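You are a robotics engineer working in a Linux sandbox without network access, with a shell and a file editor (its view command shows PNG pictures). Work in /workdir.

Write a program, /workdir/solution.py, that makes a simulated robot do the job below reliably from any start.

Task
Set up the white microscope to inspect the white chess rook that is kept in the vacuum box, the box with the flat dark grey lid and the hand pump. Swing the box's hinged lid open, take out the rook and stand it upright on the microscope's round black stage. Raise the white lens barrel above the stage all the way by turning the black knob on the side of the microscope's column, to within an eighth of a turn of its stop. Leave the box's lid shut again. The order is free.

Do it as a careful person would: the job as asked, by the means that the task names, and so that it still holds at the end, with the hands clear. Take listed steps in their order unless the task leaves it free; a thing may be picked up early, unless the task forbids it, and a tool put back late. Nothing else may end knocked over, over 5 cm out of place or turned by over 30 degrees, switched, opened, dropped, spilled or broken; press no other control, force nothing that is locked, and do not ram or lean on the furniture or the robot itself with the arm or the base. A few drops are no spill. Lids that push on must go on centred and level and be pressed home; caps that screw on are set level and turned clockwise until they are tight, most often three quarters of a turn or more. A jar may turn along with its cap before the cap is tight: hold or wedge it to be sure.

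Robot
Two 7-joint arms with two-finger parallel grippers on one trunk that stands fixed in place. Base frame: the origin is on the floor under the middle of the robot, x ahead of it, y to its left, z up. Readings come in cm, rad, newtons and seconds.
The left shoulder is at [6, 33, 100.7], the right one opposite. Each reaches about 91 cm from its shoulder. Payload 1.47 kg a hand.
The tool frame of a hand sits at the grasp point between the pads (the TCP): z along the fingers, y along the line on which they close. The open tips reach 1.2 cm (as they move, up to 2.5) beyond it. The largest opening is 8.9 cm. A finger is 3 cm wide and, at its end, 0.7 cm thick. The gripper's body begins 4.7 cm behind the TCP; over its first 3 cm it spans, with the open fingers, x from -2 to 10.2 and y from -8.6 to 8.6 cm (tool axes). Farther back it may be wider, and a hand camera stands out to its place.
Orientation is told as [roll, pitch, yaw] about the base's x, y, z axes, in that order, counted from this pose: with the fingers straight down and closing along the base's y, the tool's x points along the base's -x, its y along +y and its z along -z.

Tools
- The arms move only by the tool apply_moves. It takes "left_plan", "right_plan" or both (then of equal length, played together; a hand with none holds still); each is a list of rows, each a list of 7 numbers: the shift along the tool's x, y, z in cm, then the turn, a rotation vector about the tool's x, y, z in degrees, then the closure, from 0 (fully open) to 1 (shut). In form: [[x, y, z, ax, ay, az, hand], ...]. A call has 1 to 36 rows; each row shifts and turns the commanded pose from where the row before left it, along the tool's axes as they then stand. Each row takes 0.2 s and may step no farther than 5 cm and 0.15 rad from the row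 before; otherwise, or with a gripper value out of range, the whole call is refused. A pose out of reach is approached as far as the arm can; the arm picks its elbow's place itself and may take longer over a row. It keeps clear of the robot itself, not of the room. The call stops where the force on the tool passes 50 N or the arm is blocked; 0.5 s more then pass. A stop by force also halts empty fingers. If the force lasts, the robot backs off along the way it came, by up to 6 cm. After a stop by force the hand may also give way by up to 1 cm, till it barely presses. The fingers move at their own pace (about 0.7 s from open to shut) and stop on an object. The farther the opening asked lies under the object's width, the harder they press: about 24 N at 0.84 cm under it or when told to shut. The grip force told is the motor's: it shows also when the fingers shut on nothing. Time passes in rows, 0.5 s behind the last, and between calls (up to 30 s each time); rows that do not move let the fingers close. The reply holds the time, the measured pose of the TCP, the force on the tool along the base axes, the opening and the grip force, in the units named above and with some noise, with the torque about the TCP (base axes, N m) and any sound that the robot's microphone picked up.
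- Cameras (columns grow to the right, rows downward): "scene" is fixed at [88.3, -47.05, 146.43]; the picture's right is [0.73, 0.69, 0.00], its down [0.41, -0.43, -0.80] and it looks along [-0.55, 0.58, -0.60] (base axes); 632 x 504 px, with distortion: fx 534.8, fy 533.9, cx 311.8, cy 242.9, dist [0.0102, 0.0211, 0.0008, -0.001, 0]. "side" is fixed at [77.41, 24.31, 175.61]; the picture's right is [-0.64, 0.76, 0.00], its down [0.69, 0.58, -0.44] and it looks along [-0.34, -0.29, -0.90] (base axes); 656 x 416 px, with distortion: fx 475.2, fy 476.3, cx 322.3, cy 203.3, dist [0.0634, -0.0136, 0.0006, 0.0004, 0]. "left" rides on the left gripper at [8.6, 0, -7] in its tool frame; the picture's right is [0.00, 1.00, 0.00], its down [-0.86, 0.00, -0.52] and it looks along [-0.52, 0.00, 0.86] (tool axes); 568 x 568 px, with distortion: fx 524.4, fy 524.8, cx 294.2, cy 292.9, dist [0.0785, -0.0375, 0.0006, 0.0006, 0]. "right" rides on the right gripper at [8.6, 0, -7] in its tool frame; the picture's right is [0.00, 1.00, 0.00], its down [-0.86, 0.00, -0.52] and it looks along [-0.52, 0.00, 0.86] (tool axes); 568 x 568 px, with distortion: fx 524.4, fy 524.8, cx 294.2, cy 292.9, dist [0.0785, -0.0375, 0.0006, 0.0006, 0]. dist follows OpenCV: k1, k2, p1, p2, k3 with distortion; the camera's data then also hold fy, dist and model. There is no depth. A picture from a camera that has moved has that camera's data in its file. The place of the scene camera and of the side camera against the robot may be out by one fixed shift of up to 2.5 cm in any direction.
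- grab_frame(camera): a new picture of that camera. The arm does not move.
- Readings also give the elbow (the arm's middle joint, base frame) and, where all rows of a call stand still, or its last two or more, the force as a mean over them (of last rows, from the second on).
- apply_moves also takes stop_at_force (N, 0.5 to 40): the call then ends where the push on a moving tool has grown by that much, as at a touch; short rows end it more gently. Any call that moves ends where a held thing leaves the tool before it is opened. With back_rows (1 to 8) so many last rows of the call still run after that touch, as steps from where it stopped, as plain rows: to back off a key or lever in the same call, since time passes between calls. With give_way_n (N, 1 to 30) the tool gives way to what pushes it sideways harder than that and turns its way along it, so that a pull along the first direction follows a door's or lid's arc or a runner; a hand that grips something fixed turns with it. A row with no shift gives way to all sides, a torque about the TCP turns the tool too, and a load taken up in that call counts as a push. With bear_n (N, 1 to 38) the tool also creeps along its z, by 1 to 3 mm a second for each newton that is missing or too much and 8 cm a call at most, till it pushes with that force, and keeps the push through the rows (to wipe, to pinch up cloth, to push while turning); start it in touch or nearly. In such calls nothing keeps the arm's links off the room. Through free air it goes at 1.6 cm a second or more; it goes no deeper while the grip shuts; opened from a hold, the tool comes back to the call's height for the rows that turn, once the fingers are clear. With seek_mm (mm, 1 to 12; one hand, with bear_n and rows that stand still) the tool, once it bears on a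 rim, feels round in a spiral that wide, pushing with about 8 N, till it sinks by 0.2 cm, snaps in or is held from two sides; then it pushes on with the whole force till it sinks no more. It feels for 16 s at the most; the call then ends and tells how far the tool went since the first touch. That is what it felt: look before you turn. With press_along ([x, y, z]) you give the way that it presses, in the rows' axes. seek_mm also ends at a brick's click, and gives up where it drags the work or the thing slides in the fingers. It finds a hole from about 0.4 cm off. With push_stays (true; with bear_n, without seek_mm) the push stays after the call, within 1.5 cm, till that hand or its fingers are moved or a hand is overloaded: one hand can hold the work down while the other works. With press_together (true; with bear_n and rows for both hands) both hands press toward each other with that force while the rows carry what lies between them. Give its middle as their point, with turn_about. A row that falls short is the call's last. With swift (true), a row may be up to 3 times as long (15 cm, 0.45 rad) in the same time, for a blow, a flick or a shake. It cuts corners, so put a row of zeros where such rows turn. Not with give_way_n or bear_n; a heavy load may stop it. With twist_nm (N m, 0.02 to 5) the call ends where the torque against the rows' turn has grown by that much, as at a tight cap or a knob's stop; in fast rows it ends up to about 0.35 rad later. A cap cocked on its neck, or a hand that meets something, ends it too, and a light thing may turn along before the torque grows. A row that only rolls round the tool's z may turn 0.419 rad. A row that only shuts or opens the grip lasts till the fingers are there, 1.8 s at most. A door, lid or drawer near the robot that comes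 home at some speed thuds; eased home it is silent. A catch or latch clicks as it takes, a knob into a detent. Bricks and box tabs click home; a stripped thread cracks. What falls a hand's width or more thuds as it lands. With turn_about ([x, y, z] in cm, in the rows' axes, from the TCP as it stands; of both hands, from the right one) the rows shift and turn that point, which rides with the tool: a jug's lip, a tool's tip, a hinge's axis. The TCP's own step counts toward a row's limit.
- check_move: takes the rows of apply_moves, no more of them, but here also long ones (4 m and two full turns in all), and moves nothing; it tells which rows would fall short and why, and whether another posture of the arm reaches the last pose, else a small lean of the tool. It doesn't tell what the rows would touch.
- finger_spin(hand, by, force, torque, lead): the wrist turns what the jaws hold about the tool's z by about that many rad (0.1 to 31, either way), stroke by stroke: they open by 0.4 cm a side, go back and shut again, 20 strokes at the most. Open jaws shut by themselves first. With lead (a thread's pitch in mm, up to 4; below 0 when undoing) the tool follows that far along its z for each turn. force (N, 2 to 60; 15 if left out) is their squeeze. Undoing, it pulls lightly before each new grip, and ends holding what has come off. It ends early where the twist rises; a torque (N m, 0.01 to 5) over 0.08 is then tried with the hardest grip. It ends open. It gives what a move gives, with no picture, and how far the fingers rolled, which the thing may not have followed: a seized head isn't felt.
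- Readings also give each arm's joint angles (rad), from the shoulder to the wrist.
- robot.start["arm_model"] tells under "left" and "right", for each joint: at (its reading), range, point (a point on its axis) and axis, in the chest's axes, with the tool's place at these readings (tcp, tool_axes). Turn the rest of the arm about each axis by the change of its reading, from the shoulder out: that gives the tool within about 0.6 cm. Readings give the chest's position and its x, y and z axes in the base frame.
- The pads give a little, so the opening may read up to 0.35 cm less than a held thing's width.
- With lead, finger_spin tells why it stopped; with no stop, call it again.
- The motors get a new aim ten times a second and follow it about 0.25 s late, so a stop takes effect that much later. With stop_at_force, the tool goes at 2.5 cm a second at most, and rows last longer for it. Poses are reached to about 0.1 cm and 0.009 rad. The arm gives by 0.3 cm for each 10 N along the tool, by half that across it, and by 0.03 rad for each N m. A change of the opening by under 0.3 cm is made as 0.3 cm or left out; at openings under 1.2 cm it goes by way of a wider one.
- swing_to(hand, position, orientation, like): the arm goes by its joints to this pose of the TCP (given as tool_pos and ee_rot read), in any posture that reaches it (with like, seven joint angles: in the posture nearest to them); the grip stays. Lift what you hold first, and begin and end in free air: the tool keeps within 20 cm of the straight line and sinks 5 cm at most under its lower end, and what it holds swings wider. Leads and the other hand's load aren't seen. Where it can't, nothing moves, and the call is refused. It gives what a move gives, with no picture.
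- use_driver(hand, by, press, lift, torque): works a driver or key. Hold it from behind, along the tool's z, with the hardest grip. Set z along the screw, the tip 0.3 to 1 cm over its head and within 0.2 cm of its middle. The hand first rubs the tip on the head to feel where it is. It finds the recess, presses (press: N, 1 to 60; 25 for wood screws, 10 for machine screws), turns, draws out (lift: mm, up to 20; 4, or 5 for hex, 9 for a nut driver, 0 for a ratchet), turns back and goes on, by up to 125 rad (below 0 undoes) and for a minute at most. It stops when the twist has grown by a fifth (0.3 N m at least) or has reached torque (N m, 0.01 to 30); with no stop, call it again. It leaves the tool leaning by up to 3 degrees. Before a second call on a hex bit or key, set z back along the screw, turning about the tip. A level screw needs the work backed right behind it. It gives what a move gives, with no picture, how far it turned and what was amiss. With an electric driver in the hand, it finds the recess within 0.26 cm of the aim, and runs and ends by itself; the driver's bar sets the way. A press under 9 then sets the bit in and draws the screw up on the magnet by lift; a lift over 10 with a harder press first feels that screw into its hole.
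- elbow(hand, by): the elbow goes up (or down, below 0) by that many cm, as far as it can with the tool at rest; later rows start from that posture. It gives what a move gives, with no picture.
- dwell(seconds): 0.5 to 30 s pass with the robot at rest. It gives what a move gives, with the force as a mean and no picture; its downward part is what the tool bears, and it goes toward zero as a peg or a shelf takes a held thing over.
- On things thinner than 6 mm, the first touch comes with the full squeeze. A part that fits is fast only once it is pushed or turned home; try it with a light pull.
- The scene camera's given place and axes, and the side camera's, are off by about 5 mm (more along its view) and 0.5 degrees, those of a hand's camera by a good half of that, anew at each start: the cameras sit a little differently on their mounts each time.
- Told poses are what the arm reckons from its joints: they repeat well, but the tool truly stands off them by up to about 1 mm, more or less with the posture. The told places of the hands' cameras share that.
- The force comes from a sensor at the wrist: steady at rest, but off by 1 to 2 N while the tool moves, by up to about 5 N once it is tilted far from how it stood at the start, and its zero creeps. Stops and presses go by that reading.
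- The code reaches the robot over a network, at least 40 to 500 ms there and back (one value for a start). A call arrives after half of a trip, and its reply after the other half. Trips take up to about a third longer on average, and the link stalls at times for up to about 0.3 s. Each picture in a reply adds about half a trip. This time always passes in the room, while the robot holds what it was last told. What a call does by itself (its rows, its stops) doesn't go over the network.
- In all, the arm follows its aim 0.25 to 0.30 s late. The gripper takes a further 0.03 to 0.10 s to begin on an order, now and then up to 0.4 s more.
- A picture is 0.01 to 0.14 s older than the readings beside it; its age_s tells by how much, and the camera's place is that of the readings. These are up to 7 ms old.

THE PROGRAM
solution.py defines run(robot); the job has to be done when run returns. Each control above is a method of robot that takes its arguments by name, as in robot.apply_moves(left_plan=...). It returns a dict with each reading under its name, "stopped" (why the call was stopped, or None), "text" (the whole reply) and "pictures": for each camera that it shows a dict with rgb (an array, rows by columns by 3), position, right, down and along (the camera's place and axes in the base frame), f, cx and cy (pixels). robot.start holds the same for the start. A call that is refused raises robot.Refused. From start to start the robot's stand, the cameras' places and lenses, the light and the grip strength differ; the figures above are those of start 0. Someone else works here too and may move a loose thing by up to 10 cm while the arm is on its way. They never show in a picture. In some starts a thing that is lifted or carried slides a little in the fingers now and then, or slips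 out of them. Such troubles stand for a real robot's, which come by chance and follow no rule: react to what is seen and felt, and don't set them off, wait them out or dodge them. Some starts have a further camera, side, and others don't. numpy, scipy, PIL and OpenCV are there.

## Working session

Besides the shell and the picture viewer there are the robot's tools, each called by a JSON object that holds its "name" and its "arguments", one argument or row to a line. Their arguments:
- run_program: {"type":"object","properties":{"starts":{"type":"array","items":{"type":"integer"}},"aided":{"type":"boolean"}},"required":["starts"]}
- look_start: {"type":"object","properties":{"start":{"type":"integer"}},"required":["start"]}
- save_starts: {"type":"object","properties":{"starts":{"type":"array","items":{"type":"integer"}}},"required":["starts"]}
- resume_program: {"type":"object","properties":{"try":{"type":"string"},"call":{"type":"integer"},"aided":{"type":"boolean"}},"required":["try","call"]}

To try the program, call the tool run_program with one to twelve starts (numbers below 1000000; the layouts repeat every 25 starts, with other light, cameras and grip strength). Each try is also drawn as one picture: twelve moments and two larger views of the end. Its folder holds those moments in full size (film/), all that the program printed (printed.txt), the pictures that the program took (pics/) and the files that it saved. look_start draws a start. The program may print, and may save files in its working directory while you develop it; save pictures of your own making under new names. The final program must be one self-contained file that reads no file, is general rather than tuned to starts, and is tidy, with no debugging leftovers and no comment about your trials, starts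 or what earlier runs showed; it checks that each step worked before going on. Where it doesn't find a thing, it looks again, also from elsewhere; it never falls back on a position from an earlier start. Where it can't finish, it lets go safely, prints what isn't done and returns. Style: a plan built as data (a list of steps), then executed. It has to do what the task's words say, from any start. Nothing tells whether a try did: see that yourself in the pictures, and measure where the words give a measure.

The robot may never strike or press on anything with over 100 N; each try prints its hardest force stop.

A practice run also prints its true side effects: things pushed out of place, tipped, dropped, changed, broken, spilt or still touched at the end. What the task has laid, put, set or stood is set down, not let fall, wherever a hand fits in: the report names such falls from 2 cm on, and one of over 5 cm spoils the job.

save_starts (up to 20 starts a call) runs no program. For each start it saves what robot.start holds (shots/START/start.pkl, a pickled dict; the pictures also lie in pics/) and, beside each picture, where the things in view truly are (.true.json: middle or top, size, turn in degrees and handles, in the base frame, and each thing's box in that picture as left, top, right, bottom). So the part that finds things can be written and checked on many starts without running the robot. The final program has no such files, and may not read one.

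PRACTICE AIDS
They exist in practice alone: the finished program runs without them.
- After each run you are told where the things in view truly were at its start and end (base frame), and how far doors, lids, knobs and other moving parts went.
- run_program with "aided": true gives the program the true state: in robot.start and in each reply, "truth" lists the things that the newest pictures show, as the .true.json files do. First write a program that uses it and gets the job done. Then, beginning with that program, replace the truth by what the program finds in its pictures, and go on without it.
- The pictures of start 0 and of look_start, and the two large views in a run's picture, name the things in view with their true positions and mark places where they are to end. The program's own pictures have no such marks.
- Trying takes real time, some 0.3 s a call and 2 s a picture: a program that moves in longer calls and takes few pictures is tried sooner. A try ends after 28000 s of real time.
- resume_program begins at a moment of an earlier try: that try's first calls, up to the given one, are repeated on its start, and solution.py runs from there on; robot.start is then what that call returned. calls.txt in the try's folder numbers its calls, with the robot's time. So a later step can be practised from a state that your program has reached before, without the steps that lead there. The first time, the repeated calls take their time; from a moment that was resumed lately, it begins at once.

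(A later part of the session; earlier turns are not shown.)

```bash
cd /workdir; cat src/e_job.py
```

```text
# ---------------------------------------------------------------- where the hand goes

PARKING = (30, 42, 125)
LOOKOUTS = [(x, y, 126) for x in (30, 42) for y in (-18, 0, 18)]
BENCH_HEIGHTS = np.arange(62, 87, 3)
KNOB_OPENING, KNOB_STROKE, KNOB_ENTRY = 5.6, 110, shift(x=3.5, z=-4)
LID_GAP, LID_SHUT, LID_OPEN = 3.5, -1.2, 99
FLANK_TILT = 76
BENCH_SPOTS = [(0, -15), (-3, -15), (3, -16), (-3, -19), (0, -13), (-6, -14)]  # in the microscope's frame
ANY_HEADING, CROWN_TOWARD_ARM = range(0, 360, 6), range(170, 300, 6)
# Height of the middle, lean and headings; from each of these the next grasp can reach one before it.
BENCH_ATTITUDES = [(Rook.HEIGHT / 2, 0, ANY_HEADING), (Rook.RADIUS, 90, CROWN_TOWARD_ARM),
                   (Rook.RADIUS + 0.6, 90, ANY_HEADING), (Rook.HEIGHT / 2, 180, ANY_HEADING)]
SEARCH_BY_BOX = [(0, 0), (-18, 0), (-18, -24), (2, 20), (20, 18)]
SEARCH_BY_MICROSCOPE = [(0, 0), (-2, -18), (24, -16), (22, 4), (0, 16)]


def aim(eye, target, up):
    """The tool's pose that has the camera at eye look at target, with the picture's top toward up."""
    along = np.subtract(target, eye)
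    return pointing(eye, along, np.cross(along, up)) @ np.linalg.inv(HAND_CAMERA)


def looks_from_above(eye, target):
    return [[aim(eye, target, turn("z", heading)[:3, 0])] for heading in range(0, 360, 30)]


def knob_pose(microscope):
    return microscope.frame @ pointing(microscope.KNOB_FACE, (0, 1, 0), (0, 0, 1))


def lid_pose(box, angle, swerve):
    """The fingers, a little apart, above and below the tab of a lid that stands at this angle.

    While the lid is low they come in from the side by the swerve, which keeps the wrist bent.
    """
    pitch, swerve = np.interp(angle, (0, 100), (38, 60)), np.interp(angle, (50, 100), (swerve, 0))
    along, _, across = turn("y", pitch)[:3, :3].T
    to_hinge = turn("y", angle)[:3, 0]
    lower_tip = (box.HINGE - box.TAB_REACH * to_hinge
                 + np.interp(angle, (8, 25), (1.8, 3.7)) * (along if angle < pitch else to_hinge))
    between_tips = box.frame @ pointing(lower_tip + across * LID_GAP / 2, along, (0, 1, 0))
    return between_tips @ turn("y", swerve) @ shift(z=-finger_tip(LID_GAP) - 1.5 * abs(np.radians(swerve)))


def lid_stroke(box, goal, swerve):
    """Entry, arc and exit that take the lid to the goal, slowest where it is nearly shut."""
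    start = LID_SHUT if box.state[4] < 3 else box.state[4] - 0.5
    angles = LID_SHUT + np.linspace(*np.cbrt([start - LID_SHUT, goal - LID_SHUT]), 72) ** 3
    arc = [lid_pose(box, angle, swerve) for angle in angles]
    return [arc[0] @ shift(z=-6.5), *arc, arc[-1] @ shift(z=-6.5)]


def lid_opening(angle):
    """The fingers come to and leave a raised lid wider apart than they carry it."""
    return LID_GAP + 2 * (angle > 30)


def grasps(rook, tilts, depth):
    """Poses that take the rook across its width, all round its axis.

    The tilt counts from straight onto the crown; below zero, the camera is on the side away from the crown.
    The finger tips reach about the depth past the rook's middle.
    """
    point = shift(z=0.9 if rook.stands or rook.lies else -0.9)
    return [rook.pose @ turn("z", roll) @ point @ turn("y", 180 - tilt) @ turn("z", 180) @ shift(z=depth - 1.5)
            for tilt in tilts for roll in range(0, 360, 15)]


def pinches(rook, rolls, pitches):
    """Poses that take the rook any way it fits, also by its ends or aslant, with the hand leaning either way."""
    return [rook.frame @ turn("z", yaw) @ turn("x", 180 + roll) @ turn("y", pitch)
            @ shift(x=aside, z=-2.3 if yaw % 180 == 90 else -1.9)
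            for yaw in range(0, 360, 15) for roll in rolls for pitch in pitches
            for aside in ((0,) if yaw % 90 and abs(pitch) < 30 else (0, -0.7, 0.7))]


def flank_grasps(rook):
    """Ways to take the rook so that it can be brought in under the lens: poses, and the fingers' opening."""
    return [(grasps(rook, [FLANK_TILT], 0.9), 5.5)] if rook.stands else []


def top_grasps(rook):
    """Ways to take the rook from above, the best first: poses, and the fingers' opening."""
    if rook.stands:
        kinds = [([0], 1.8), ([0], 0), ([15, -15], 0), ([30, -30], 0)]
    elif rook.lies:
        kinds = [([60, 75, -45], -0.1), ([90, -90, 105, -105, 120, -120, -60, -75], -0.1), ([-30, -135, -150], -0.1)]
    else:
        kinds = [([tilt, -tilt], 0) for tilt in (135, 150, 165, 180)]
    for (tilts, depth), opening in itertools.product(kinds, (5.5, 4.3)):
        yield grasps(rook, tilts, depth), opening
    leans = [([0], [0]), ([0, 10, -10], [0, 10, -10, 20, -20]), ([20, -20], [0, 10, -10, 20, -20]),
             ([0], [40, -40, 55, -55, 70, -70])]
    for (rolls, pitches), opening in itertools.product(leans, (7.0, 6.4, 5.0)):
        yield pinches(rook, rolls, pitches), opening


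def set_downs(place, lean, headings, rook_in_tool):
    """Strokes (entry, hover, down, withdrawn) that bring the held rook's middle to a place."""
    poses = [Rook([*place, heading, lean]).pose @ np.linalg.inv(rook_in_tool) for heading in headings]
    return [[shift(z=3) @ pose @ shift(z=-6), shift(z=1.8) @ pose, pose, shift(z=3) @ pose @ shift(z=-6)]
            for pose in poses]


# ---------------------------------------------------------------- the job

Hold = namedtuple("Hold", "rook_in_tool opening by_flank")


class Job:
    """What is known of the bench, and the actions that the plan's steps name."""

    def __init__(self, robot):
        self.robot, self.arm = robot, Arm(robot.start)
        self.hand, self.other_hand = Hand(robot, "right"), Hand(robot, "left")
        self.microscope = self.box = self.rook = self.hold = None
        self.rook_last_at, self.bumps = None, []
        self.rook_flank_free = self.camera_checked = self.looked_over = False

    # -- the room

    def fixtures(self):
        return self.microscope.parts() + self.box.parts()

    def surroundings(self):
        """The bench, the rest of the robot, and the unexamined ground beside and behind the things."""
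        corners = np.vstack([to_base(part.pose, rim_points(part.half, part.drum, part.bevel))
                             for part in self.fixtures() if part.name in ("foot", "plate")])
        if self.rook_last_at is not None:
            corners = np.vstack([corners, self.rook_last_at + (5, -5, 0)])
        (front, right, _), (back, left, _) = corners.min(axis=0), corners.max(axis=0)
        bench = self.microscope.position[2]
        clutter = (bench, bench + 30)
        return [block("bench", (-50, 200), (-200, 200), (0, bench)),
                block("clutter", (back + 4, 200), (-200, 200), clutter),
                block("clutter", (front, 200), (-200, right - 4), clutter),
                block("clutter", (front, 200), (left + 12, 200), clutter),
                drum("mast", (0, 0, 120), 6, 120), drum("left arm", (6, 35, 120), 14, 120),
                drum("left hand", np.add(PARKING, (0, 0, 25)), 12, 56)]

    def obstacles(self, spare=()):
        parts = self.fixtures() + self.surroundings() + self.bumps
        if self.rook:
            parts += moved(self.rook.pose, [drum("rook", (0, 0, 0), Rook.RADIUS, Rook.HEIGHT)])
        return [part for part in parts if part.name not in spare]

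    def balls(self, opening):
        balls = hand_balls(round(opening, 1))
        if self.hold:
            centres = to_base(self.hold.rook_in_tool, [(0, 0, -1), (0, 0, 0), (0, 0, 1)])
            balls = np.vstack([balls, np.column_stack([centres, np.full(3, 1.7)])])
        return balls

    def support(self, point):
        """The height of whatever would carry the rook at this place."""
        under = [part.pose[2, 3] + part.half[2] for part in self.fixtures() if part.name in ("foot", "plate")
                 and distance(part, (*point[:2], part.pose[2, 3])) < 0]
        return max(under, default=self.microscope.position[2])

    def resting(self, place, heading, lean):
        """The rook as it would rest at this place."""
        return Rook([*place[:2], self.support(place) + (Rook.RADIUS if lean == 90 else Rook.HEIGHT / 2), heading, lean])

    # -- getting about

    def options(self, strokes, opening, spare=()):
        return self.arm.choose(strokes, self.hand.posture, hand_balls(opening), self.obstacles(spare))

    def go_to(self, options, opening):
        """Travel to the beginning of the best stroke that can be reached, and return that stroke."""
        narrow = min(opening, self.hand.opening)
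        for stroke, posture in options[:4]:
            stations = self.arm.route(self.hand.posture, posture, self.balls(narrow), self.obstacles())
            if stations:
                break
        else:
            raise Setback("there is no clear way for the arm")
        if not self.hold and opening < self.hand.opening:
            self.hand.grip(opening)
        postures = np.vstack([between(start, end, 0.8) for start, end in zip(stations, stations[1:])])
        for pose, posture in zip([*self.arm.forward(postures)[0][:-1], stroke[0]], postures):
            if np.abs(posture - self.hand.posture).max() > 0.02 or pose is stroke[0]:
                self.hand.swing(pose, posture)
                self.check_hold()
        if not self.hold:
            self.hand.grip(opening)
        return stroke

    def look(self, looks):
        self.go_to(self.options(looks, FULL_OPENING), FULL_OPENING)
        return self.hand.view()

    # -- finding the microscope and the box

    def survey(self):
        for hand in self.other_hand, self.hand:
            self.spot_things(hand.view())
        self.other_hand.move(pose_of(PARKING, FINGERS_DOWN), step=4)
        for lookout in LOOKOUTS:
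            if self.microscope and self.box:
                break
            self.hand.move(pose_of(lookout, FINGERS_DOWN), step=4)
            self.spot_things(self.hand.view())
        if not (self.microscope and self.box):
            raise Setback(f"the {'vacuum box' if self.microscope else 'microscope'} is not to be seen")

    def spot_things(self, view):
        self.microscope = self.microscope or search(Microscope, view, BENCH_HEIGHTS)
        self.box = self.box or search(VacuumBox, view, BENCH_HEIGHTS)

    def follow(self, thing, view, doubt, settings=()):
        """The thing as this view shows it: about where it was, or else wherever it has been put."""
        others = [part for other in (self.microscope, self.box) if other is not thing for part in other.parts()]
        guesses = [thing, *map(thing.with_joint, settings)]
        found = best_fit(guesses, doubt, view, others) or search(type(thing), view, thing.state[2:3], thing.state[4])
        if found is None:
            raise Setback(f"the {thing.name} is not to be made out")
        return found

    def microscope_looks(self, number):
        eye, target, up = [((-20, -14, 39), (2, 0, 7), (-1, 0.3, 0)), ((-4, -20, 37), (2, 0, 7), (0, 1, 0)),
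                           ((2, -26, 29), (4, 0, 10), (0, 0, 1))][number]
        return [[self.microscope.frame @ turn("z", swerve) @ aim(eye, target, up)] for swerve in (0, -12, 12)]

    def check_camera(self):
        """Look at the microscope from three sides, and learn from that how the camera sits on the hand."""
        views = []
        for number in range(3):
            views.append(self.look(self.microscope_looks(number)))
            self.microscope = self.follow(self.microscope, views[-1], (2, 2, 1, 5, 0.5), (1.2, 2.4, 3.6))
        microscope, seat = fit(self.microscope, (1, 1, 1, 2, 0.5), views, reaches=(14, 10, 7, 4, 3), seat_doubt=0.3)
        if min(agreement(microscope, view) for view in views) < 0.65:
            raise Setback("the three views of the microscope do not agree")
        self.microscope, self.hand.camera_seat = microscope, self.hand.camera_seat @ seat
        self.box.state[2] = microscope.position[2]
        self.camera_checked = True

    def look_at_microscope(self):
        view = self.look(self.microscope_looks(2))
        self.microscope = self.follow(self.microscope, view, (2, 2, 0, 5, 1), (3.6, 2.4, 1.2, 0))

    def look_at_box(self):
        view = self.look(looks_from_above(self.box.at(-19, -1, 46), self.box.at(-1, -3, 6)))
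        self.box = self.follow(self.box, view, (2, 2, 0, 5, 3), (0, LID_OPEN))

    def confirm(self, thing, doubt, settings=()):
        """Look once more from just before the touch; the thing must still be where it was."""
        found = self.follow(thing, self.hand.view(), doubt, settings)
        if np.abs((found.state - thing.state)[[0, 1, 3]] / (1.5, 1.5, 4)).max() > 1:
            raise Setback(f"the {thing.name} has moved")
        return found

    # -- the barrel

    def raise_barrel(self):
        hand = self.hand
        self.look_at_microscope()
        knob = knob_pose(self.microscope)
        stroke = [knob @ KNOB_ENTRY, knob, knob @ turn("z", KNOB_STROKE)]
        self.go_to(self.options([stroke], KNOB_OPENING), KNOB_OPENING)
        self.microscope = self.confirm(self.microscope, (0.5, 0.5, 0, 1, 0.3))
        knob = knob_pose(self.microscope)
        try:
            hand.move(knob @ KNOB_ENTRY)
            hand.move(knob, step=1, stop_at_force=8)
            for _ in range(5):
                hand.grip(0)
                if abs(hand.opening - Microscope.KNOB_WIDTH) > 0.5:
                    raise Setback("the knob is not between the fingers")
                at_stop = hand.roll(KNOB_STROKE, step=4, twist_nm=0.25)
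                hand.grip(KNOB_OPENING)
                hand.roll(np.degrees(turn_between(hand.pose, knob)[2]), step=10)
                if at_stop:
                    break
        finally:
            hand.grip(KNOB_OPENING)
            hand.feel(knob @ KNOB_ENTRY)
        self.microscope = self.microscope.with_joint(Microscope.FULL_RISE)
        self.look_at_microscope()

    # -- the lid

    def swing_lid(self, goal):
        hand = self.hand
        self.look_at_box()
        angle = self.box.state[4]
        if abs(angle - max(goal, 0)) < 1.5:
            return
        for swerve in (-15, 0, 15):
            options = self.options([lid_stroke(self.box, goal, swerve)], LID_GAP, ("lid", "gasket", "tab", "wall"))
            if options:
                break
        self.go_to(options, lid_opening(angle))
        self.box = self.confirm(self.box, (0.5, 0.5, 0, 1, 1), angle + np.array([-1.5, 1.5, 3]))
        entry, *arc, _ = lid_stroke(self.box, goal, swerve)
        try:
            hand.move(entry)
            hand.move(arc[0], step=1.5, stop_at_force=8)
            hand.grip(LID_GAP)
            if hand.feel(*arc[1:]):
                reached = np.argmin([gap(hand.pose, pose) for pose in arc])
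                hand.feel(*arc[reached::-1])
                raise Setback("the lid met resistance")
            self.box = self.box.with_joint(max(goal, 0))
        finally:
            hand.grip(lid_opening(self.box.state[4]))
            hand.feel(hand.pose @ shift(z=-6.5))
        self.look_at_box()

    def open_lid(self):
        self.swing_lid(LID_OPEN)

    def shut_lid(self):
        self.swing_lid(LID_SHUT)

    # -- finding the rook

    def rook_in(self, view, around, radius):
        """The rook, in any attitude, at a place or at one of the light blobs within a radius of it."""
        eye, places = view.pose[:3, 3], [around]
        for blob in light_blobs(view, (*around[:2], self.microscope.position[2] + 3), radius)[:8]:
            places.append(eye + (blob - eye) * (self.support(blob) + 2.3 - eye[2]) / (blob[2] - eye[2]))
        attitudes = [(0, 0)] + [(heading, 90) for heading in range(0, 360, 24)]
        return best_rook([self.resting(place, *attitude) for place in places for attitude in attitudes],
                         view, self.fixtures())

    def note_rook(self, rook):
        if rook:
            if self.rook_last_at is None or np.linalg.norm(rook.position - self.rook_last_at) > 1.2:
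                self.bumps = []
            self.rook_last_at = rook.position
        self.rook = rook
        self.rook_flank_free = bool(rook and self.pick_ups(flank_grasps(rook))[0])

    def look_for_rook(self, place, span, radius):
        """Look at a place from this far, as steeply as nothing hides it.

        Not from 45 degrees up: seen from there, a rook that stands and one that lies can have the same outline.
        """
        place = np.array([*place[:2], self.support(place) + 2.5])
        for rise, side in [(75, 190), (60, 180), (60, 270), (32, 270), (32, 215)]:
            eye = place + span * (turn("z", side) @ turn("y", -rise))[:3, 0]
            sight = np.linspace(place, eye, 40)
            if all(distance(part, sight).min() > 1.2 for part in self.fixtures() if part.opaque):
                looks = looks_from_above(eye, place)
                if self.options(looks, FULL_OPENING):
                    return self.rook_in(self.look(looks), place, radius)
        return None

    def find_rook(self):
        """Search outward from where the rook was last.  Outside the box it takes two looks to be sure of it."""
        first = self.box.position if self.rook_last_at is None else self.rook_last_at
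        others = ([self.box.at(x, y, 0) for x, y in SEARCH_BY_BOX]
                  + [self.microscope.at(x, y, 0) for x, y in SEARCH_BY_MICROSCOPE])
        for place in [first, *sorted(others, key=lambda place: np.linalg.norm(place - first))]:
            rook = self.look_for_rook(place, 42, 22)
            if rook and not self.box.contains(rook.position):
                rook = self.look_for_rook(rook.position, 32, 2)
            if rook:
                return self.note_rook(rook)
        self.note_rook(None)
        self.look_at_box()
        raise Setback("the rook is not to be seen")

    def confirm_rook(self, expected):
        """Look from where the hand is; the rook must be about as expected."""
        seen = best_rook([expected], self.hand.view(), self.fixtures())
        if seen is None or gap(seen.pose, expected.pose) > 1.2 or seen.pose[:3, 2] @ expected.pose[:3, 2] < 0.9:
            self.note_rook(None)
            raise Setback("the rook is not where it should be")
        return seen

    # -- handling the rook

    def pick_ups(self, ways):
        """Strokes (entry, grasp, lifted) of the first of the ways that has room, and its opening."""
        lift = shift(z=11 if self.box.contains(self.rook.position) else 3)
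        for poses, opening in ways:
            strokes = [[shift(z=4) @ pose @ shift(z=-5), pose, lift @ pose] for pose in poses]
            if options := self.options(strokes, opening):
                return options, opening
        return [], None

    def take_rook(self, ways, by_flank):
        hand, planned = self.hand, self.rook
        options, opening = self.pick_ups(ways)
        if not options:
            self.note_rook(None)
            raise Setback("there is no room for the fingers at the rook")
        stroke = self.go_to(options, opening)
        self.rook = self.confirm_rook(planned)
        turned = self.rook.state[3] - planned.state[3] if planned.lies else 0
        nudge = shift(*self.rook.position) @ turn("z", turned) @ shift(*-planned.position)
        entry, grasp, lifted = (nudge @ pose for pose in stroke)
        try:
            hand.move(entry)
            if hand.feel(grasp, step=1, stop_at_force=8):
                self.bumps += moved(hand.pose, [drum("bump", (0, side * (opening / 2 + 0.6), finger_tip(opening) + 0.6),
                                                     0.6, 1.2) for side in (-1, 1)])
                raise Setback("something is in the fingers' way")
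            hand.grip(0)
            across = abs(hand.opening - 2 * Rook.RADIUS) < 0.4
            if not (across or planned.lies and 2 * Rook.RADIUS < hand.opening < opening - 0.2):
                raise Setback("the rook is not between the fingers")
        except Setback:
            hand.grip(opening)
            hand.feel(entry)
            self.note_rook(None)
            raise
        middle, axis = (np.linalg.inv(grasp) @ self.rook.pose)[:3, [3, 2]].T
        rook_in_tool = pointing(middle, axis * (1, 0, 1) if across else axis, (0.01, 0, 1))
        self.hold = Hold(rook_in_tool, min(opening, hand.opening + 1.6), by_flank)
        self.rook, self.bumps = None, []
        hand.move(lifted, step=1.5)
        self.check_hold()

    def take_from_above(self):
        self.take_rook(top_grasps(self.rook), by_flank=False)

    def take_by_flank(self):
        self.take_rook(flank_grasps(self.rook), by_flank=True)

    def has_slipped(self):
        return self.hold and self.hand.opening < 2 * Rook.RADIUS - 0.5

    def check_hold(self):
        if self.has_slipped():
            raise Setback("the rook has left the fingers")

    def set_rook_down(self, options, lean):
        hand, hold = self.hand, self.hold
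        entry, hover, down, _ = self.go_to(options, hold.opening)
        hand.feel(hover, step=1.5, stop_at_force=6)
        self.check_hold()
        if np.linalg.norm((hand.pose - hover)[:2, 3]) > 1:
            hand.feel(entry)
            raise Setback("something is in the rook's way")
        for _ in range(3):
            height = hand.pose[2, 3]
            hand.feel(shift(z=-1) @ down, step=0.3, stop_at_force=3)
            self.check_hold()
            if hand.pose[2, 3] < down[2, 3] + 0.3 or hand.pose[2, 3] > height - 0.15:
                break
        place, axis = (hand.pose @ hold.rook_in_tool)[:3, [3, 2]].T
        hand.grip(hold.opening)
        self.hold, self.rook_last_at = None, place
        hand.move(entry, step=1.5)
        self.note_rook(self.confirm_rook(self.resting(place, np.degrees(np.arctan2(axis[1], axis[0])), lean)))

    def set_on_bench(self):
        """Stand the rook on a free spot if the hold allows that; else put it there for a better hold."""
        for (height, lean, headings), (x, y) in itertools.product(BENCH_ATTITUDES, BENCH_SPOTS):
            strokes = set_downs(self.microscope.at(x, y, height), lean, headings, self.hold.rook_in_tool)
            if options := self.options(strokes, self.hold.opening):
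                return self.set_rook_down(options, lean)
        raise Setback("there is no free spot on the bench")

    def set_on_stage(self):
        place = self.microscope.at(0, 0, Microscope.STAGE_HEIGHT + Rook.HEIGHT / 2)
        strokes = set_downs(place, 0, ANY_HEADING, self.hold.rook_in_tool)
        self.set_rook_down(self.options(strokes, self.hold.opening), 0)

    def look_over(self):
        self.find_rook()
        self.look_at_microscope()
        self.looked_over = True

    # -- after a setback

    def take_stock(self):
        """If the rook is gone from the fingers, note where it should have landed and get away from there."""
        hand, hold = self.hand, self.hold
        hand.play(np.zeros((3, 6)))
        if self.has_slipped():
            place = to_base(hand.pose, hold.rook_in_tool[:3, 3])
            self.hold, self.rook_last_at = None, self.resting(place, 0, 90).position
            hand.grip(hold.opening)
            self.back_off()

    def back_off(self):
        """Draw the hand back or up, whichever leaves it more room."""
        here = self.hand.pose
        ways = [[here, shift(z=up) @ here @ shift(z=-back)] for up, back in ((3, 6), (0, 6), (6, 0))]
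        rooms = [hand_room(subdivide(way, 2, 1)[1:], self.balls(self.hand.opening), self.obstacles()) for way in ways]
        self.hand.feel(ways[np.argmax(np.minimum(rooms, TRAVEL_ROOM))][1], stop_at_force=8)

    # -- what holds so far

    def barrel_is_up(self):
        return self.microscope.state[4] > Microscope.FULL_RISE - 0.25

    def lid_is_open(self):
        return self.box.state[4] > 85

    def lid_is_shut(self):
        return self.box.state[4] < 1.5

    def rook_is_accessible(self):
        return self.lid_is_open() or (self.rook_last_at is not None and not self.box.contains(self.rook_last_at))

    def rook_is_on_stage(self):
        return bool(self.rook and self.rook.stands and np.hypot(*(self.rook.position - self.microscope.position)[:2])
                    < Microscope.STAGE_RADIUS - Rook.RADIUS - 0.7)

    def shortfalls(self):
        results = {"the barrel is not raised": self.microscope and self.barrel_is_up(),
                   "the rook is not on the stage": self.rook_is_on_stage(),
                   "the lid is not shut": self.box and self.lid_is_shut()}
        return [text for text, holds in results.items() if not holds] or ["the result is unchecked"]


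# ---------------------------------------------------------------- the plan

Step = namedtuple("Step", "goal action done tries")

PLAN = [
    Step("find the microscope and the box", Job.survey, lambda job: job.microscope and job.box, 2),
    Step("check the hand camera", Job.check_camera, lambda job: job.camera_checked, 3),
    Step("raise the barrel", Job.raise_barrel, Job.barrel_is_up, 4),
    Step("open the lid", Job.open_lid, Job.rook_is_accessible, 4),
    Step("find the rook", Job.find_rook, lambda job: job.rook or job.hold, 10),
    Step("take the rook from above", Job.take_from_above,
         lambda job: job.hold or job.rook_flank_free or job.rook_is_on_stage(), 10),
    Step("set the rook on the bench", Job.set_on_bench, lambda job: not job.hold or job.hold.by_flank, 8),
    Step("take the rook by its flank", Job.take_by_flank, lambda job: job.hold or job.rook_is_on_stage(), 10),
    Step("stand the rook on the stage", Job.set_on_stage, Job.rook_is_on_stage, 8),
    Step("shut the lid", Job.shut_lid, Job.lid_is_shut, 4),
    Step("look the result over", Job.look_over, lambda job: job.looked_over, 4),
]

GIVING_UP = [
    Step("put the rook down", Job.set_on_bench, lambda job: not job.hold, 3),
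    Step("shut the lid", Job.shut_lid, lambda job: not job.box or job.lid_is_shut(), 2),
]


def execute(job, plan):
    """Work on the first step whose goal does not hold, until all hold or one has used up its tries."""
    tries = {step: step.tries for step in plan}
    while step := next((step for step in plan if not step.done(job)), None):
        if tries[step] == 0:
            print(f"Giving up: cannot {step.goal}.")
            return False
        tries[step] -= 1
        job.looked_over = False
        try:
            step.action(job)
        except (Setback, job.robot.Refused) as setback:
            print(f"Could not {step.goal}: {setback}.")
            job.take_stock()
    return True


def run(robot):
    job = Job(robot)
    if execute(job, PLAN):
        print("Done: the barrel is up, the rook stands on the stage and the lid is shut.")
    else:
        execute(job, GIVING_UP)
        print("Not done:", "; ".join(job.shortfalls()))
```

```bash
cd /workdir; cat src/c_vision.py; cat dev/build.sh dev/devlog.py dev/scen.py dev/scen.json; cat dev/pt.py dev/vt.py dev/summ.py; ls runs | tail -20
```

```text
# ---------------------------------------------------------------- seeing

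class View:
    """A picture without its distortion, the camera's pose, and the pixels that no finger hides."""

    def __init__(self, picture, tool, opening):
        self.focus = np.array([picture["f"], picture.get("fy", picture["f"])])
        self.centre = np.array([picture["cx"], picture["cy"]])
        lens = np.array([[self.focus[0], 0, self.centre[0]], [0, self.focus[1], self.centre[1]], [0, 0, 1]])
        bend = np.array(picture.get("dist", np.zeros(5)), float)
        rgb = np.asarray(picture["rgb"], np.float32) / 255
        self.image = cv2.GaussianBlur(cv2.undistort(rgb, lens, bend), (0, 0), 0.8)
        axes = np.array([picture["right"], picture["down"], picture["along"]], float).T
        self.pose = pose_of(picture["position"], Rotation.from_matrix(axes).as_matrix())
        self.free = (cv2.undistort(np.ones(rgb.shape[:2], np.float32), lens, bend) > 0.99).astype(np.uint8)
        for part in moved(tool, finger_parts(opening)):
            pixels, depth = self.project(to_base(part.pose, rim_points(part.half, part.drum, part.bevel)))
            cv2.fillConvexPoly(self.free, cv2.convexHull(pixels[depth > 1].astype(np.int32)), 0)
        self.free = cv2.erode(self.free, np.ones((21, 21), np.uint8), borderValue=0)

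    def project(self, points, correction=np.eye(4)):
        own = to_own(self.pose @ correction, points)
        depth = own[..., 2]
        return own[..., :2] / np.maximum(depth, 0.5)[..., None] * self.focus + self.centre, depth

    def colour(self, name):
        """A layer from -1 to 1 that tells whether each pixel is "light" or "grey"; 0 where unseen."""
        smooth = cv2.GaussianBlur(self.image, (0, 0), 2) + 0.03
        if name == "light":
            layer = smooth.min(axis=2) / np.percentile(smooth.min(axis=2), 98)
        else:
            coolness = smooth[..., 1] / smooth[..., 0]
            layer = cv2.erode(0.7 + 8 * (coolness - np.median(coolness[self.free > 0])), np.ones((7, 7)))
        return (2 * np.clip(layer, 0, 1) - 1) * self.free


def read(layer, pixels):
    """A layer's values at the nearest pixels; those outside the picture read its border."""
    rows = np.clip(pixels[..., 1] + 0.5, 0, layer.shape[0] - 1).astype(np.intp)
    columns = np.clip(pixels[..., 0] + 0.5, 0, layer.shape[1] - 1).astype(np.intp)
    return layer[rows, columns]


# Points on a thing's outline in one view: the part of each, its place in that part and in the room,
# and the outward step in the picture in which misfits are counted (a pixel, or more from close by).
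Outline = namedtuple("Outline", "numbers places points steps")
RAY = np.concatenate([np.arange(0.25, 3, 0.35), np.arange(3, 24, 0.8)])


def outline(thing, view, others):
    """The visible outline.  Parts of the same name blend, so only their common outline counts."""
    parts, columns = thing.parts(), [(np.zeros(0, int), np.zeros((0, 3)), np.zeros((0, 3)), np.zeros((0, 2)))]
    for number, part in enumerate(parts):
        rim = rim_points(part.half, part.drum, part.bevel)
        pixels, depth = view.project(to_base(part.pose, rim))
        rim, pixels, depth = rim[depth > 2], pixels[depth > 2], depth[depth > 2]
        if part.shade is None or len(rim) < 3:
            continue
        first = cv2.convexHull(pixels.astype(np.float32), returnPoints=False).ravel()
        second = np.roll(first, -1)
        sides = pixels[second] - pixels[first]
        lengths = np.linalg.norm(sides, axis=1) * np.minimum(depth[first], depth[second]) / view.focus[0]
        ends = np.cumsum(lengths)
        marks = np.arange(thing.GRAIN / 2, ends[-1], thing.GRAIN)
        side = np.searchsorted(ends, marks)
        share = ((ends[side] - marks) / lengths[side])[:, None]
        places = rim[first[side]] * share + rim[second[side]] * (1 - share)
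        points = to_base(part.pose, places)
        pixels, depth = view.project(points)
        steps = unit(sides[side])[:, ::-1] * (1, -1) * np.clip(25 / depth, 1, 3)[:, None]
        seen = np.flatnonzero(read(view.free, pixels))
        for other in [*parts, *others]:
            if other is not part and other.opaque:
                for way in (RAY, -RAY) if other.name == part.name else (RAY,):
                    rays = points[seen, None] + unit(view.pose[:3, 3] - points[seen])[:, None] * way[:, None]
                    seen = seen[(distance(other, rays) > 0.02 * np.minimum(RAY, 10) - 0.01).all(axis=1)]
        columns.append((np.full(len(seen), number), places[seen], points[seen], steps[seen]))
    return Outline(*map(np.concatenate, zip(*columns)))


def nearest_edges(thing, view, line, reach):
    """For each outline point: how many steps out the picture's edge lies, and how clear it is (0 to 1)."""
    if len(line.points) == 0:
        return np.zeros(0), np.zeros(0)
    offsets = np.arange(-reach - 2, reach + 2.1, 0.5)
    out, along = line.steps[:, None], line.steps[:, None, ::-1] * (1, -1)
    grid = view.project(line.points)[0][:, None] + out * offsets[:, None]
    strips = np.mean([cv2.remap(view.image, (grid + side * along).astype(np.float32), None, cv2.INTER_LINEAR,
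                                borderMode=cv2.BORDER_REPLICATE) for side in (-2, 0, 2)], axis=0)
    change = strips[:, :-4] - strips[:, 4:]
    lighter_inside = change.mean(axis=2)
    strength = np.abs(lighter_inside) + 2 * np.linalg.norm(change - lighter_inside[..., None], axis=2)
    strength *= lighter_inside * np.array([part.shade or 0 for part in thing.parts()])[line.numbers, None] >= 0
    before, here, after = strength[:, :-2], strength[:, 1:-1], strength[:, 2:]
    offsets = offsets[3:-3]
    contrast = (here >= before) * (here > after) * here / (strips.mean(axis=(1, 2))[:, None] + 0.1)
    best = np.arange(len(grid)), (np.sqrt(contrast) * np.exp(-(offsets / reach) ** 2)).argmax(axis=1)
    peak = 0.25 * (after - before)[best] / np.maximum((2 * here - before - after)[best], 1e-6)
    return offsets[best[1]] + np.clip(peak, -0.25, 0.25), np.clip(contrast[best] / 0.08 - 0.4, 0, 1)


def agreement(thing, view, others=()):
    """The share of the outline that lies on edges.  Small parts count for more than their length."""
    line = outline(thing, view, others)
    offsets, clear = nearest_edges(thing, view, line, 4)
    weights = 1 / np.sqrt(np.bincount(line.numbers)[line.numbers])
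    return (weights * clear * np.exp(-(offsets / 2.5) ** 2)).sum() / max(weights.sum(), 11)


def small_motion(values):
    return pose_of(values[:3], Rotation.from_rotvec(values[3:], degrees=True).as_matrix())


def fit(thing, doubt, views, others=(), reaches=(14, 7, 4, 3), seat_doubt=0.0):
    """Fit a thing's state to the views; doubt tells how far each of its values may be off.

    With a seat_doubt (cm and degrees), the error of the camera's seat on the hand is fitted too,
    and the views are corrected for it.  That correction is returned beside the thing.
    """
    doubt = np.concatenate([doubt, np.full(6, seat_doubt)])
    free = np.flatnonzero(doubt)
    guess, told, kind = np.concatenate([thing.state, np.zeros(6)]), [view.pose for view in views], type(thing)

    def unpack(scaled):
        values = guess.copy()
        values[free] += scaled * doubt[free]
        return kind(values[:5]), small_motion(values[5:])

    def misfit(scaled, matches, tolerance):
        trial, trial_seat = unpack(scaled)
        poses, errors = np.array([part.pose for part in trial.parts()]), [scaled]
        for view, line, edges, clear in matches:
            pixels = view.project(to_each(poses[line.numbers], line.places), np.linalg.inv(seat) @ trial_seat)[0]
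            off = ((pixels - edges) * line.steps).sum(axis=1) / (line.steps ** 2).sum(axis=1) / tolerance
            errors.append(np.sqrt(clear * np.log1p(off ** 2)) * np.sign(off))
        return np.concatenate(errors)

    scaled, seat = np.zeros(len(free)), np.eye(4)
    for reach in reaches:
        matches = []
        for view in views:
            line = outline(thing, view, others)
            offsets, clear = nearest_edges(thing, view, line, reach)
            matches.append((view, line, view.project(line.points)[0] + line.steps * offsets[:, None], clear))
        scaled = least_squares(misfit, scaled, args=(matches, reach / 4), max_nfev=12).x
        thing, seat = unpack(scaled)
        for view, pose in zip(views, told):
            view.pose = pose @ seat
    return thing, seat


def best_fit(guesses, doubt, view, others=(), reaches=(14, 7, 4, 3), least=0.55):
    """The guess that agrees best with the view once it is fitted, or None if none reaches the least."""
    best = None
    for guess in guesses:
        thing, _ = fit(guess, doubt, [view], others, reaches)
        share = agreement(thing, view, others)
        if share > least:
            least, best = share, thing
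        if share > 0.88:
            break
    return best


def level_grid(xs, ys, height):
    return np.stack(np.meshgrid(xs, ys, float(height), indexing="ij"), axis=-1)[:, :, 0]


def search(kind, view, heights, setting=0.0):
    """Find the microscope or the box by its marks, anywhere on a bench of one of these heights."""
    layer, marks, scored = view.colour(kind.COLOUR), np.array(kind.MARKS, float), []
    for height in heights:
        grid = level_grid(np.arange(0, 120), np.arange(-80, 80), height)
        maps = {z: read(layer, view.project(grid + (0, 0, z))[0]) for z in set(marks[:, 2])}
        for heading in range(-180, 180, 5):
            offsets = np.rint(to_base(turn("z", heading), marks[:, :3])).astype(int)
            score = sum(weight * np.roll(maps[z], (-dx, -dy), axis=(0, 1))
                        for (dx, dy, _), (_, _, z, weight) in zip(offsets, marks))
            score = cv2.GaussianBlur(score, (0, 0), 0.7)
            scored.append((score.max(), *grid.reshape(-1, 3)[score.argmax()], heading, setting))
    guesses = []
    for _, *state in sorted(scored, reverse=True):
        if all(np.abs((state - other.state) / (4, 4, 7, 20, 1)).max() > 1 for other in guesses):
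            guesses.append(kind(state))
    return best_fit(guesses[:8], (3, 3, 3, 8, 0), view, reaches=(20, 12, 7, 4, 3), least=0.68)


def light_blobs(view, middle, radius):
    """Places on a level around the middle that look small and lighter than their surroundings, clearest first."""
    grid = level_grid(*[np.arange(-radius - 4, radius + 4, 0.25)] * 2, 0) + middle
    pixels = view.project(grid)[0]
    level = np.sqrt(read(view.image.min(axis=2), pixels))
    surround = cv2.morphologyEx(level, cv2.MORPH_OPEN, cv2.getStructuringElement(cv2.MORPH_ELLIPSE, (19, 19)))
    blob = cv2.GaussianBlur((level - surround) * read(view.free, pixels), (0, 0), 3.5)
    peaks = (blob == cv2.dilate(blob, np.ones((13, 13)))) & (blob > 0.03)
    peaks &= np.linalg.norm(grid - middle, axis=2) < radius
    return grid[peaks][np.argsort(-blob[peaks])]


def slide(rook, view, others):
    """Slide a guess at the rook over the level around it: the best score of its outline, and the rook there."""
    line = outline(rook, view, others)
    moves = level_grid(*[np.arange(-2.4, 2.5, 0.2)] * 2, 0).reshape(-1, 1, 3)
    pixels, level = view.project(line.points + moves)[0], np.sqrt(view.image.min(axis=2))
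    contrast = read(level, pixels - 3 * line.steps) - read(level, pixels + 3 * line.steps)
    score = np.tanh(np.maximum(contrast, -0.4 * contrast) / 0.1) * read(view.free, pixels)
    score = score.sum(axis=1) / max(len(line.points), 45)
    return score.max(), Rook(rook.state + (*moves[score.argmax(), 0], 0, 0))


def best_rook(guesses, view, others):
    """The guess at the rook that fits the view best, either way round; None if none is convincing."""

    def fitted(score, guess):
        rook, _ = fit(guess, (0.5, 0.5, 0, 15 * guess.lies, 0), [view], others, (7, 4, 3))
        return score + agreement(rook, view, others), rook

    likely = sorted((slide(guess, view, others) for guess in guesses), key=itemgetter(0), reverse=True)[:5]
    best = max(itertools.starmap(fitted, likely), key=itemgetter(0))
    score, rook = max(best, fitted(*slide(best[1].end_over_end(), view, others)), key=itemgetter(0))
    return rook if score > 1.25 else None
#!/bin/bash
# build.sh [extra files...]
cd /workdir; cat src/[a-z]_*.py "$@" > solution.py; python -m py_compile solution.py && wc -l solution.py


# ======== development wrapper (never part of the final file) ========
import pickle, time
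np.set_printoptions(suppress=True, precision=2, linewidth=220)
_T={}; _n=[0]; _J=[None]
def _tru(truth):
    T={t['name']:t for t in truth or []}; _T.update(T); out={}
    if 'microscope stage' in T:
        s=T['microscope stage']; rise=3.6-_T['microscope head']['now'] if 'microscope head' in _T else 0
        out['mic']=np.array([*s['top'][:2],74,s['yaw']+90,rise])
    if 'vacuum box lid' in T:
        l=T['vacuum box lid']; yaw=np.degrees(np.arctan2(-l['axis'][0],l['axis'][1])); a=l['now']
        h=to_base(turn('z',yaw)@shift(12,0,10.4)@turn('y',a),[-25.6,0,.4])
        out['box']=np.array([*(np.array(l['handles'][0])-h)[:2],74,yaw,a])
    if 'resin rook' in T:
        t=T['resin rook']; out['rook']=np.array([*t['centre'],t['yaw'],t['tilt']])
    return out
_last={}
def _log(*a): open('moves.txt','a').write(' '.join(map(str,a))+'\n')
_view=Hand.view
def view(self):
    r=self.robot.grab_frame(camera=self.side); picture=r['pictures'][self.side]
    _last.update(_tru(r.get('truth'))); _n[0]+=1; j=_J[0]
    pickle.dump(dict(self.readings,pictures={self.side:picture},truth=r.get('truth'),seat=self.camera_seat,known={k:getattr(j,k).state for k in('microscope','box','rook') if getattr(j,k)},hold=j.hold and j.hold.rook_in_tool),open('v%02d.pkl'%_n[0],'wb'))
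    v=View(picture,self.pose,self.opening); v.pose=v.pose@self.camera_seat
    return v
Hand.view=view
_follow=Job.follow
def follow(self,thing,view,doubt,settings=()):
    f=_follow(self,thing,view,doubt,settings); k='mic' if isinstance(f,Microscope) else 'box'
    _log('   v%02d'%_n[0],k,'agree %.2f'%agreement(f,view),('err %s'%(f.state-_last[k])) if k in _last else f.state); return f
Job.follow=follow
_best_rook=best_rook
def best_rook(guesses,view,others):
    f=_best_rook(guesses,view,others)
    _log('   v%02d'%_n[0],'rook',f and '%s score %.2f %.2f'%(f.state,slide(f,view,others)[0],agreement(f,view,others)),'true',_last.get('rook','')); return f
def _note(self,what):
    r=self.readings; j=_J[0]; _last.update(_tru(r.get('truth')))
    rm=j.arm.room(j.hand.posture[None],j.balls(j.hand.opening)[-12:],j.obstacles())[0] if j.microscope and j.box else 9
    ex=[l for l in r['text'].split('\n') if 'sound' in l or 'heard' in l]
    line='%s t%.0f p%s w%.2f F%s q%s armroom %.1f %s %s'%(what,r['time_s'],self.pose[:3,3],self.opening,self.reading('ft_force'),self.posture,rm,(r['stopped'] or '')[:90],ex or '')
    if j.hold and r.get('truth') and any(t['name']=='resin rook' for t in r['truth']): line+=' inhand %s tilt %s'%(to_own(self.pose,_last['rook'][:3])-j.hold.rook_in_tool[:3,3],_last['rook'][4])
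    open('moves.txt','a').write(line+'\n')
    if ex or (r['stopped'] and not any(w in r['stopped'] for w in('grown','grew','as was asked'))): print('     ',line[:200])
_play=Hand.play
def play(self,steps,**stops):
    s=_play(self,steps,**stops); _note(self,'play%d %s'%(len(steps),stops or '')); return s
Hand.play=play
_swing=Hand.swing
def swing(self,pose,posture):
    try: _swing(self,pose,posture)
    finally: _note(self,'swing dq%.2f'%np.abs(self.posture-posture).max())
Hand.swing=swing
def _wrap(step):
    def action(job):
        _J[0]=job; t=time.process_time(); open('moves.txt','a').write('>> '+step.goal+'\n')
        try: step.action(job)
        finally: open('moves.txt','a').write('cpu %.1f\n'%(time.process_time()-t))
    return step._replace(action=action)
PLAN=[_wrap(s) for s in PLAN]
GIVING_UP=[_wrap(s) for s in GIVING_UP]


# ======== development scenarios: the program itself lets the rook go at a chosen place ========
import glob, json
def _which(robot):
    f=np.array(robot.start['right_tool_pos'])
    for p in glob.glob('/workdir/shots/*/start.pkl'):
        if np.abs(pickle.load(open(p,'rb'))['right_tool_pos']-f).max()<.06: return p.split('/')[-2]
_run0=run
def run(robot):
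    global PLAN
    sc=json.load(open('/workdir/dev/scen.json')).get(_which(robot)); print('scenario',sc); used=[]
    def drop(job):
        frame=(job.box if sc['frame']=='box' else job.microscope); hand=job.hand
        strokes=[[Rook([*frame.at(*sc['at']),h+sc.get('heading',0),sc['lean']]).pose@turn('z',r)@np.linalg.inv(job.hold.rook_in_tool)] for h in (0,) for r in range(0,360,15)]
        strokes=[[shift(z=sc.get('up',6))@s[0]@shift(z=-sc.get('back',0)),s[0]] for s in strokes]
        if 'roll' in sc: strokes=[[s[0],s[2]] for s in set_downs(frame.at(*sc['at']),0,ANY_HEADING,job.hold.rook_in_tool)]
        a,b=job.go_to(job.options(strokes,4.4),4.4); hand.move(b@turn('z',sc.get('roll',0))@turn('y',sc.get('pitch',0)))
        hand.grip(4.4); hand.feel(a); hand.grip(0)
        job.check_hold()
    def hook(step):
        def action(job):
            if sc and step.goal==sc['step'] and not used:
                used.append(1); _J[0]=job; _log('>> SCENARIO'); return drop(job)
            step.action(job)
        return step._replace(action=action)
    PLAN=[hook(s) for s in PLAN]
    if sc: PLAN=[s for s in PLAN if s.goal!='raise the barrel' or sc.get('barrel',1)]
    _run0(robot)
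{"29":{"step":"stand the rook on the stage","frame":"mic","at":[0,-2,7.8],"lean":0,"roll":24},
 "30":{"step":"stand the rook on the stage","frame":"mic","at":[0,-5,9],"lean":0,"roll":-24},
 "28":{"step":"set the rook on the bench","frame":"box","at":[-2,8.5,11],"lean":40,"heading":180}
}
import sys,glob,os,pickle,time
for f in sorted(glob.glob('/workdir/src/[a-z]_*.py')): exec(compile(open(f).read(),f,'exec'))
np.set_printoptions(suppress=True,precision=2,linewidth=200)
class R0:
    def __init__(s,i=0): s.start=pickle.load(open(f'/workdir/shots/{i}/start.pkl','rb'))
def mkjob(dx=0,dy=0,lid=0,rise=0):
    j=Job(R0()); j.microscope=Microscope([52.5+dx,30+dy,74,0,rise]); j.box=VacuumBox([64+dx,-17.5+dy,74,0,lid]); return j
def why(j,stroke,opening,spare=()):
    balls=j.balls(opening); obs=j.obstacles(spare); P=np.array(subdivide(stroke,2,.2)); C=carried(P,balls)
    r=sorted((float((distance(p,C)-balls[:,3]).min()),p.name,balls[np.unravel_index((distance(p,C)-balls[:,3]).argmin(),C.shape[:2])[1]].round(1).tolist()) for p in obs); print(' hand',[(round(a,2),b,c) for a,b,c in r[:3]])
    seeds=[(0.6, 0.6, 0, 1.5, twist, 1.0, roll) for twist in (-1.8, 0, 1.8) for roll in (-2, 0, 2)]
    q,able=j.arm.inverse(stroke[0],np.array(seeds,float),30,easing=.3); way=[q]; a0=able.copy()
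    for pose in subdivide(stroke,3,.2)[1:]:
        q,re=j.arm.inverse(pose,q,3); able&=re; way.append(q)
    for t,a,b in zip(np.stack(way,1),a0,able):
        r=sorted((round(float(j.arm.room(t,balls[-1:],[p]).min()),1),p.name) for p in obs)[:2]
        print('  ',t[0],t[-1],a,b,r,'wrist',j.arm.forward(t[:1])[1][0,5])
class Refused(Exception): pass
class Fake:
    Refused=Refused
    def __init__(s,i=0):
        s.start=R0(i).start; s.r=dict(s.start); s.arm=Arm(s.start); s.stopw=0; s.n=0; s.verbose=False
    def put(s,T,q):
        s.r=dict(s.r); s.r['right_tool_pos']=T[:3,3]; s.r['right_ee_rot']=roll_pitch_yaw(T); s.r['right_joint angles']=q; s.r['stopped']=None; s.n+=1; return s.r
    def swing_to(s,hand,position,orientation,like):
        T=pose_of(position,Rotation.from_euler('xyz',orientation).as_matrix()@FINGERS_DOWN)
        if s.verbose: print('     swing',T[:3,3],np.array(like))
        return s.put(T,np.array(like))
    def apply_moves(s,left_plan=None,right_plan=None,**kw):
        if left_plan: s.r=dict(s.r,left_tool_pos=PARKING); return s.r
        T=pose_of(s.r['right_tool_pos'],Rotation.from_euler('xyz',s.r['right_ee_rot']).as_matrix()@FINGERS_DOWN); q=np.array([s.r['right_joint angles']])
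        for row in right_plan:
            assert np.linalg.norm(row[:3])<5 and np.linalg.norm(row[3:6])<8.59
            T=T@small_motion(np.array(row[:6])); q,ok=s.arm.inverse(T,q,4)
            if not ok[0]: print('     UNREACH',T[:3,3],q)
        w=8.9*(1-row[6]); s.r['right_gripper_width']=w if w>0.1 else s.stopw
        if 'stop_at_force' in kw and kw['stop_at_force']==3: T=shift(z=1)@T
        r=s.put(T,q[0])
        if 'twist_nm' in kw: r['stopped']='twist'
        return r
def dry(dx=0,dy=0,rook=None,only_rook=False,verbose=False,i=0):
    robot=Fake(i); robot.verbose=verbose; W={}
    W['rook']=Rook([64+dx,-17.5+dy,78.2,0,0]) if rook is None else Rook(np.add(rook,[dx,dy,0,0,0]))
    class J(Job0):
        def __init__(s,r):
            Job0.__init__(s,r); s.microscope=Microscope([52.5+dx,30+dy,74,0,3.6*only_rook]); s.box=VacuumBox([64+dx,-17.5+dy,74,0,99*only_rook]); s.hand.view=lambda *a:None; W['job']=s
        def follow(s,thing,*a): return thing
        def check_camera(s):
            if not only_rook:
                for n in range(3): s.look(s.microscope_looks(n))
            s.camera_checked=True
        def rook_in(s,view,places): return W['rook']
        def raise_barrel(s): robot.stopw=3.9; Job0.raise_barrel(s)
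        def take_rook(s,kinds,by_flank):
            g=s.hand.grip
            def grip(o):
                if o==0: robot.stopw=5.2 if s.hand.asked==7 else 3.1
                g(o)
            s.hand.grip=grip
            try: Job0.take_rook(s,kinds,by_flank)
            finally: del s.hand.grip
        def set_rook_down(s,options):
            if options:
                T=options[0][0][2]@s.hold.rook_in_tool; a=T[:3,2]
                W['rook']=Rook([*T[:3,3],0,0] if a[2]>.9 else [*T[:3,3],np.degrees(np.arctan2(a[1],a[0])),90])
            Job0.set_rook_down(s,options)
    global Job,PLAN
    P0=PLAN; log=[]
    def wrap(st):
        def act(job):
            t=time.time(); n=robot.n
            try: getattr(job,st.action.__name__)()
            finally:
                log.append(st.action.__name__)
                if verbose: print('>>',st.goal,'%.1fs'%(time.time()-t),robot.n-n,'calls')
        return st._replace(action=act)
    PLAN=[wrap(s) for s in P0]; Job=J
    try: run(robot)
    finally: PLAN=P0; Job=Job0
    return log
Job0=Job
import sys,glob,os,pickle
sys.path.insert(0,'/workdir/dev')
for f in sorted(glob.glob('/workdir/src/[abc]_*.py')): exec(compile(open(f).read(),f,'exec'))
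from mont import mont
np.set_printoptions(suppress=True,precision=2,linewidth=200)
def ld(f): return pickle.load(open(f,'rb'))
def toolpose(r,h='right'): return pose_of(r[h+'_tool_pos'],Rotation.from_euler('xyz',r[h+'_ee_rot']).as_matrix()@np.diag([-1.,1,-1]))
def mkview(r,h='right'): return View(r['pictures'][h],toolpose(r,h),r[h+'_gripper_width'])
def tru(r):
    T={t['name']:t for t in r['truth']}; out={}
    if 'microscope stage' in T:
        s=T['microscope stage']; rise=3.6-T['microscope head']['now'] if 'microscope head' in T else (300-T['microscope focus knob']['now'])*.012
        out['mic']=Microscope([*s['top'][:2],74,s['yaw']+90,rise])
    if 'vacuum box lid' in T:
        l=T['vacuum box lid']; yaw=np.degrees(np.arctan2(-l['axis'][0],l['axis'][1])); a=l['now']
        h=to_base(turn('z',yaw)@shift(12,0,10.4)@turn('y',a),[-25.6,0,.4])
        out['box']=VacuumBox([*(np.array(l['handles'][0])-h)[:2],74,yaw,a])
    if 'resin rook' in T:
        t=T['resin rook']; out['rook']=Rook([*t['centre'],t['yaw'],t['tilt']])
    return out
def draw(view,things,others=(),s=1.,sp=6):
    im=(255*np.clip(view.image[...,::-1],0,1)**.7).astype(np.uint8); im[view.free==0]//=2
    im=cv2.resize(im,None,fx=s,fy=s,interpolation=cv2.INTER_CUBIC)
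    for t in things:
        L=outline(t,view,others); off,cl=nearest_edges(t,view,L,4)
        for p,o,c in zip(view.project(L.points)[0],off,cl):
            q=(p+.5)*s-.5; col=(0,255,0) if c>.5 and abs(o)<1.2 else (0,200,255) if c>.5 else (0,0,255)
            cv2.circle(im,tuple(int(v*16) for v in q),16,col,-1,cv2.LINE_AA,4)
    return im
def st(i):
    import json
    r=ld(f'/workdir/shots/{i}/start.pkl'); T={}
    for f in glob.glob(f'/workdir/shots/{i}/pics/*.true.json'):
        for t in json.load(open(f))['things']: T.setdefault(t['name'],t)
    r['truth']=list(T.values()); return r
def rv(run,n):
    r=ld(glob.glob(f'/workdir/runs/{run}*/v{n:02d}.pkl')[0]); h=list(r['pictures'])[0]; v=mkview(r,h); v.pose=v.pose@r['seat']; return r,v
import sys,glob,re,numpy as np
for d in sorted(sum((glob.glob(f'/workdir/runs/{a}*') for a in sys.argv[1:]),[])):
    try: L=open(d+'/moves.txt').read().split('\n')
    except: continue
    ag={'mic':[],'box':[]}; er={'mic':[],'box':[]}; rk=[]; ih=[]; rm=[]; cpu=0
    for l in L:
        m=re.match(r'\s+v(\d+) (mic|box) agree ([\d.]+)( err \[(.*)\])?',l)
        if m:
            ag[m[2]].append(float(m[3]))
            if m[5] and int(m[1])>5: er[m[2]].append(np.array(m[5].split(),float))
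        m=re.match(r'\s+v(\d+) rook (None|\[(.*)\] score ([\d.]+) ([\d.]+)) true ?(\[(.*)\])?',l)
        if m:
            if m[2]=='None': rk.append('v%s:None'%m[1])
            else:
                a=np.array(m[3].split(),float); e=np.linalg.norm(a[:3]-np.array(m[7].split(),float)[:3]) if m[7] else -1
                rk.append('%s/%s%s%s'%(m[4][1:],m[5][1:],'L'*int(a[4]>0),'(e%.1f)'%e if e>.25 else ''))
        m=re.search(r'inhand \[(.*)\] tilt ([\d.]+)',l)
        if m: ih.append([*np.array(m[1].split(),float),float(m[2])])
        m=re.search(r'armroom ([-\d.]+)',l)
        if m: rm.append(float(m[1]))
        if l.startswith('cpu'): cpu+=float(l[4:])
    f=lambda a:np.abs(a).max(0).round(1).tolist() if len(a) else ''
    print(d.split('/')[-1],'mic',min(ag['mic'],default=0),f(er['mic']),'box',min(ag['box'],default=0),f(er['box']),'inhand',f(ih),'cpu %.0f'%cpu); print('    rook',' '.join(rk))
016_start11
017_start16
017_start19
017_start20
018_start21
018_start22
018_start23
018_start24
019_start21
019_start22
019_start23
019_start24
020_start25
020_start26
020_start27
020_start28
021_start27
021_start28
021_start29
021_start30
```

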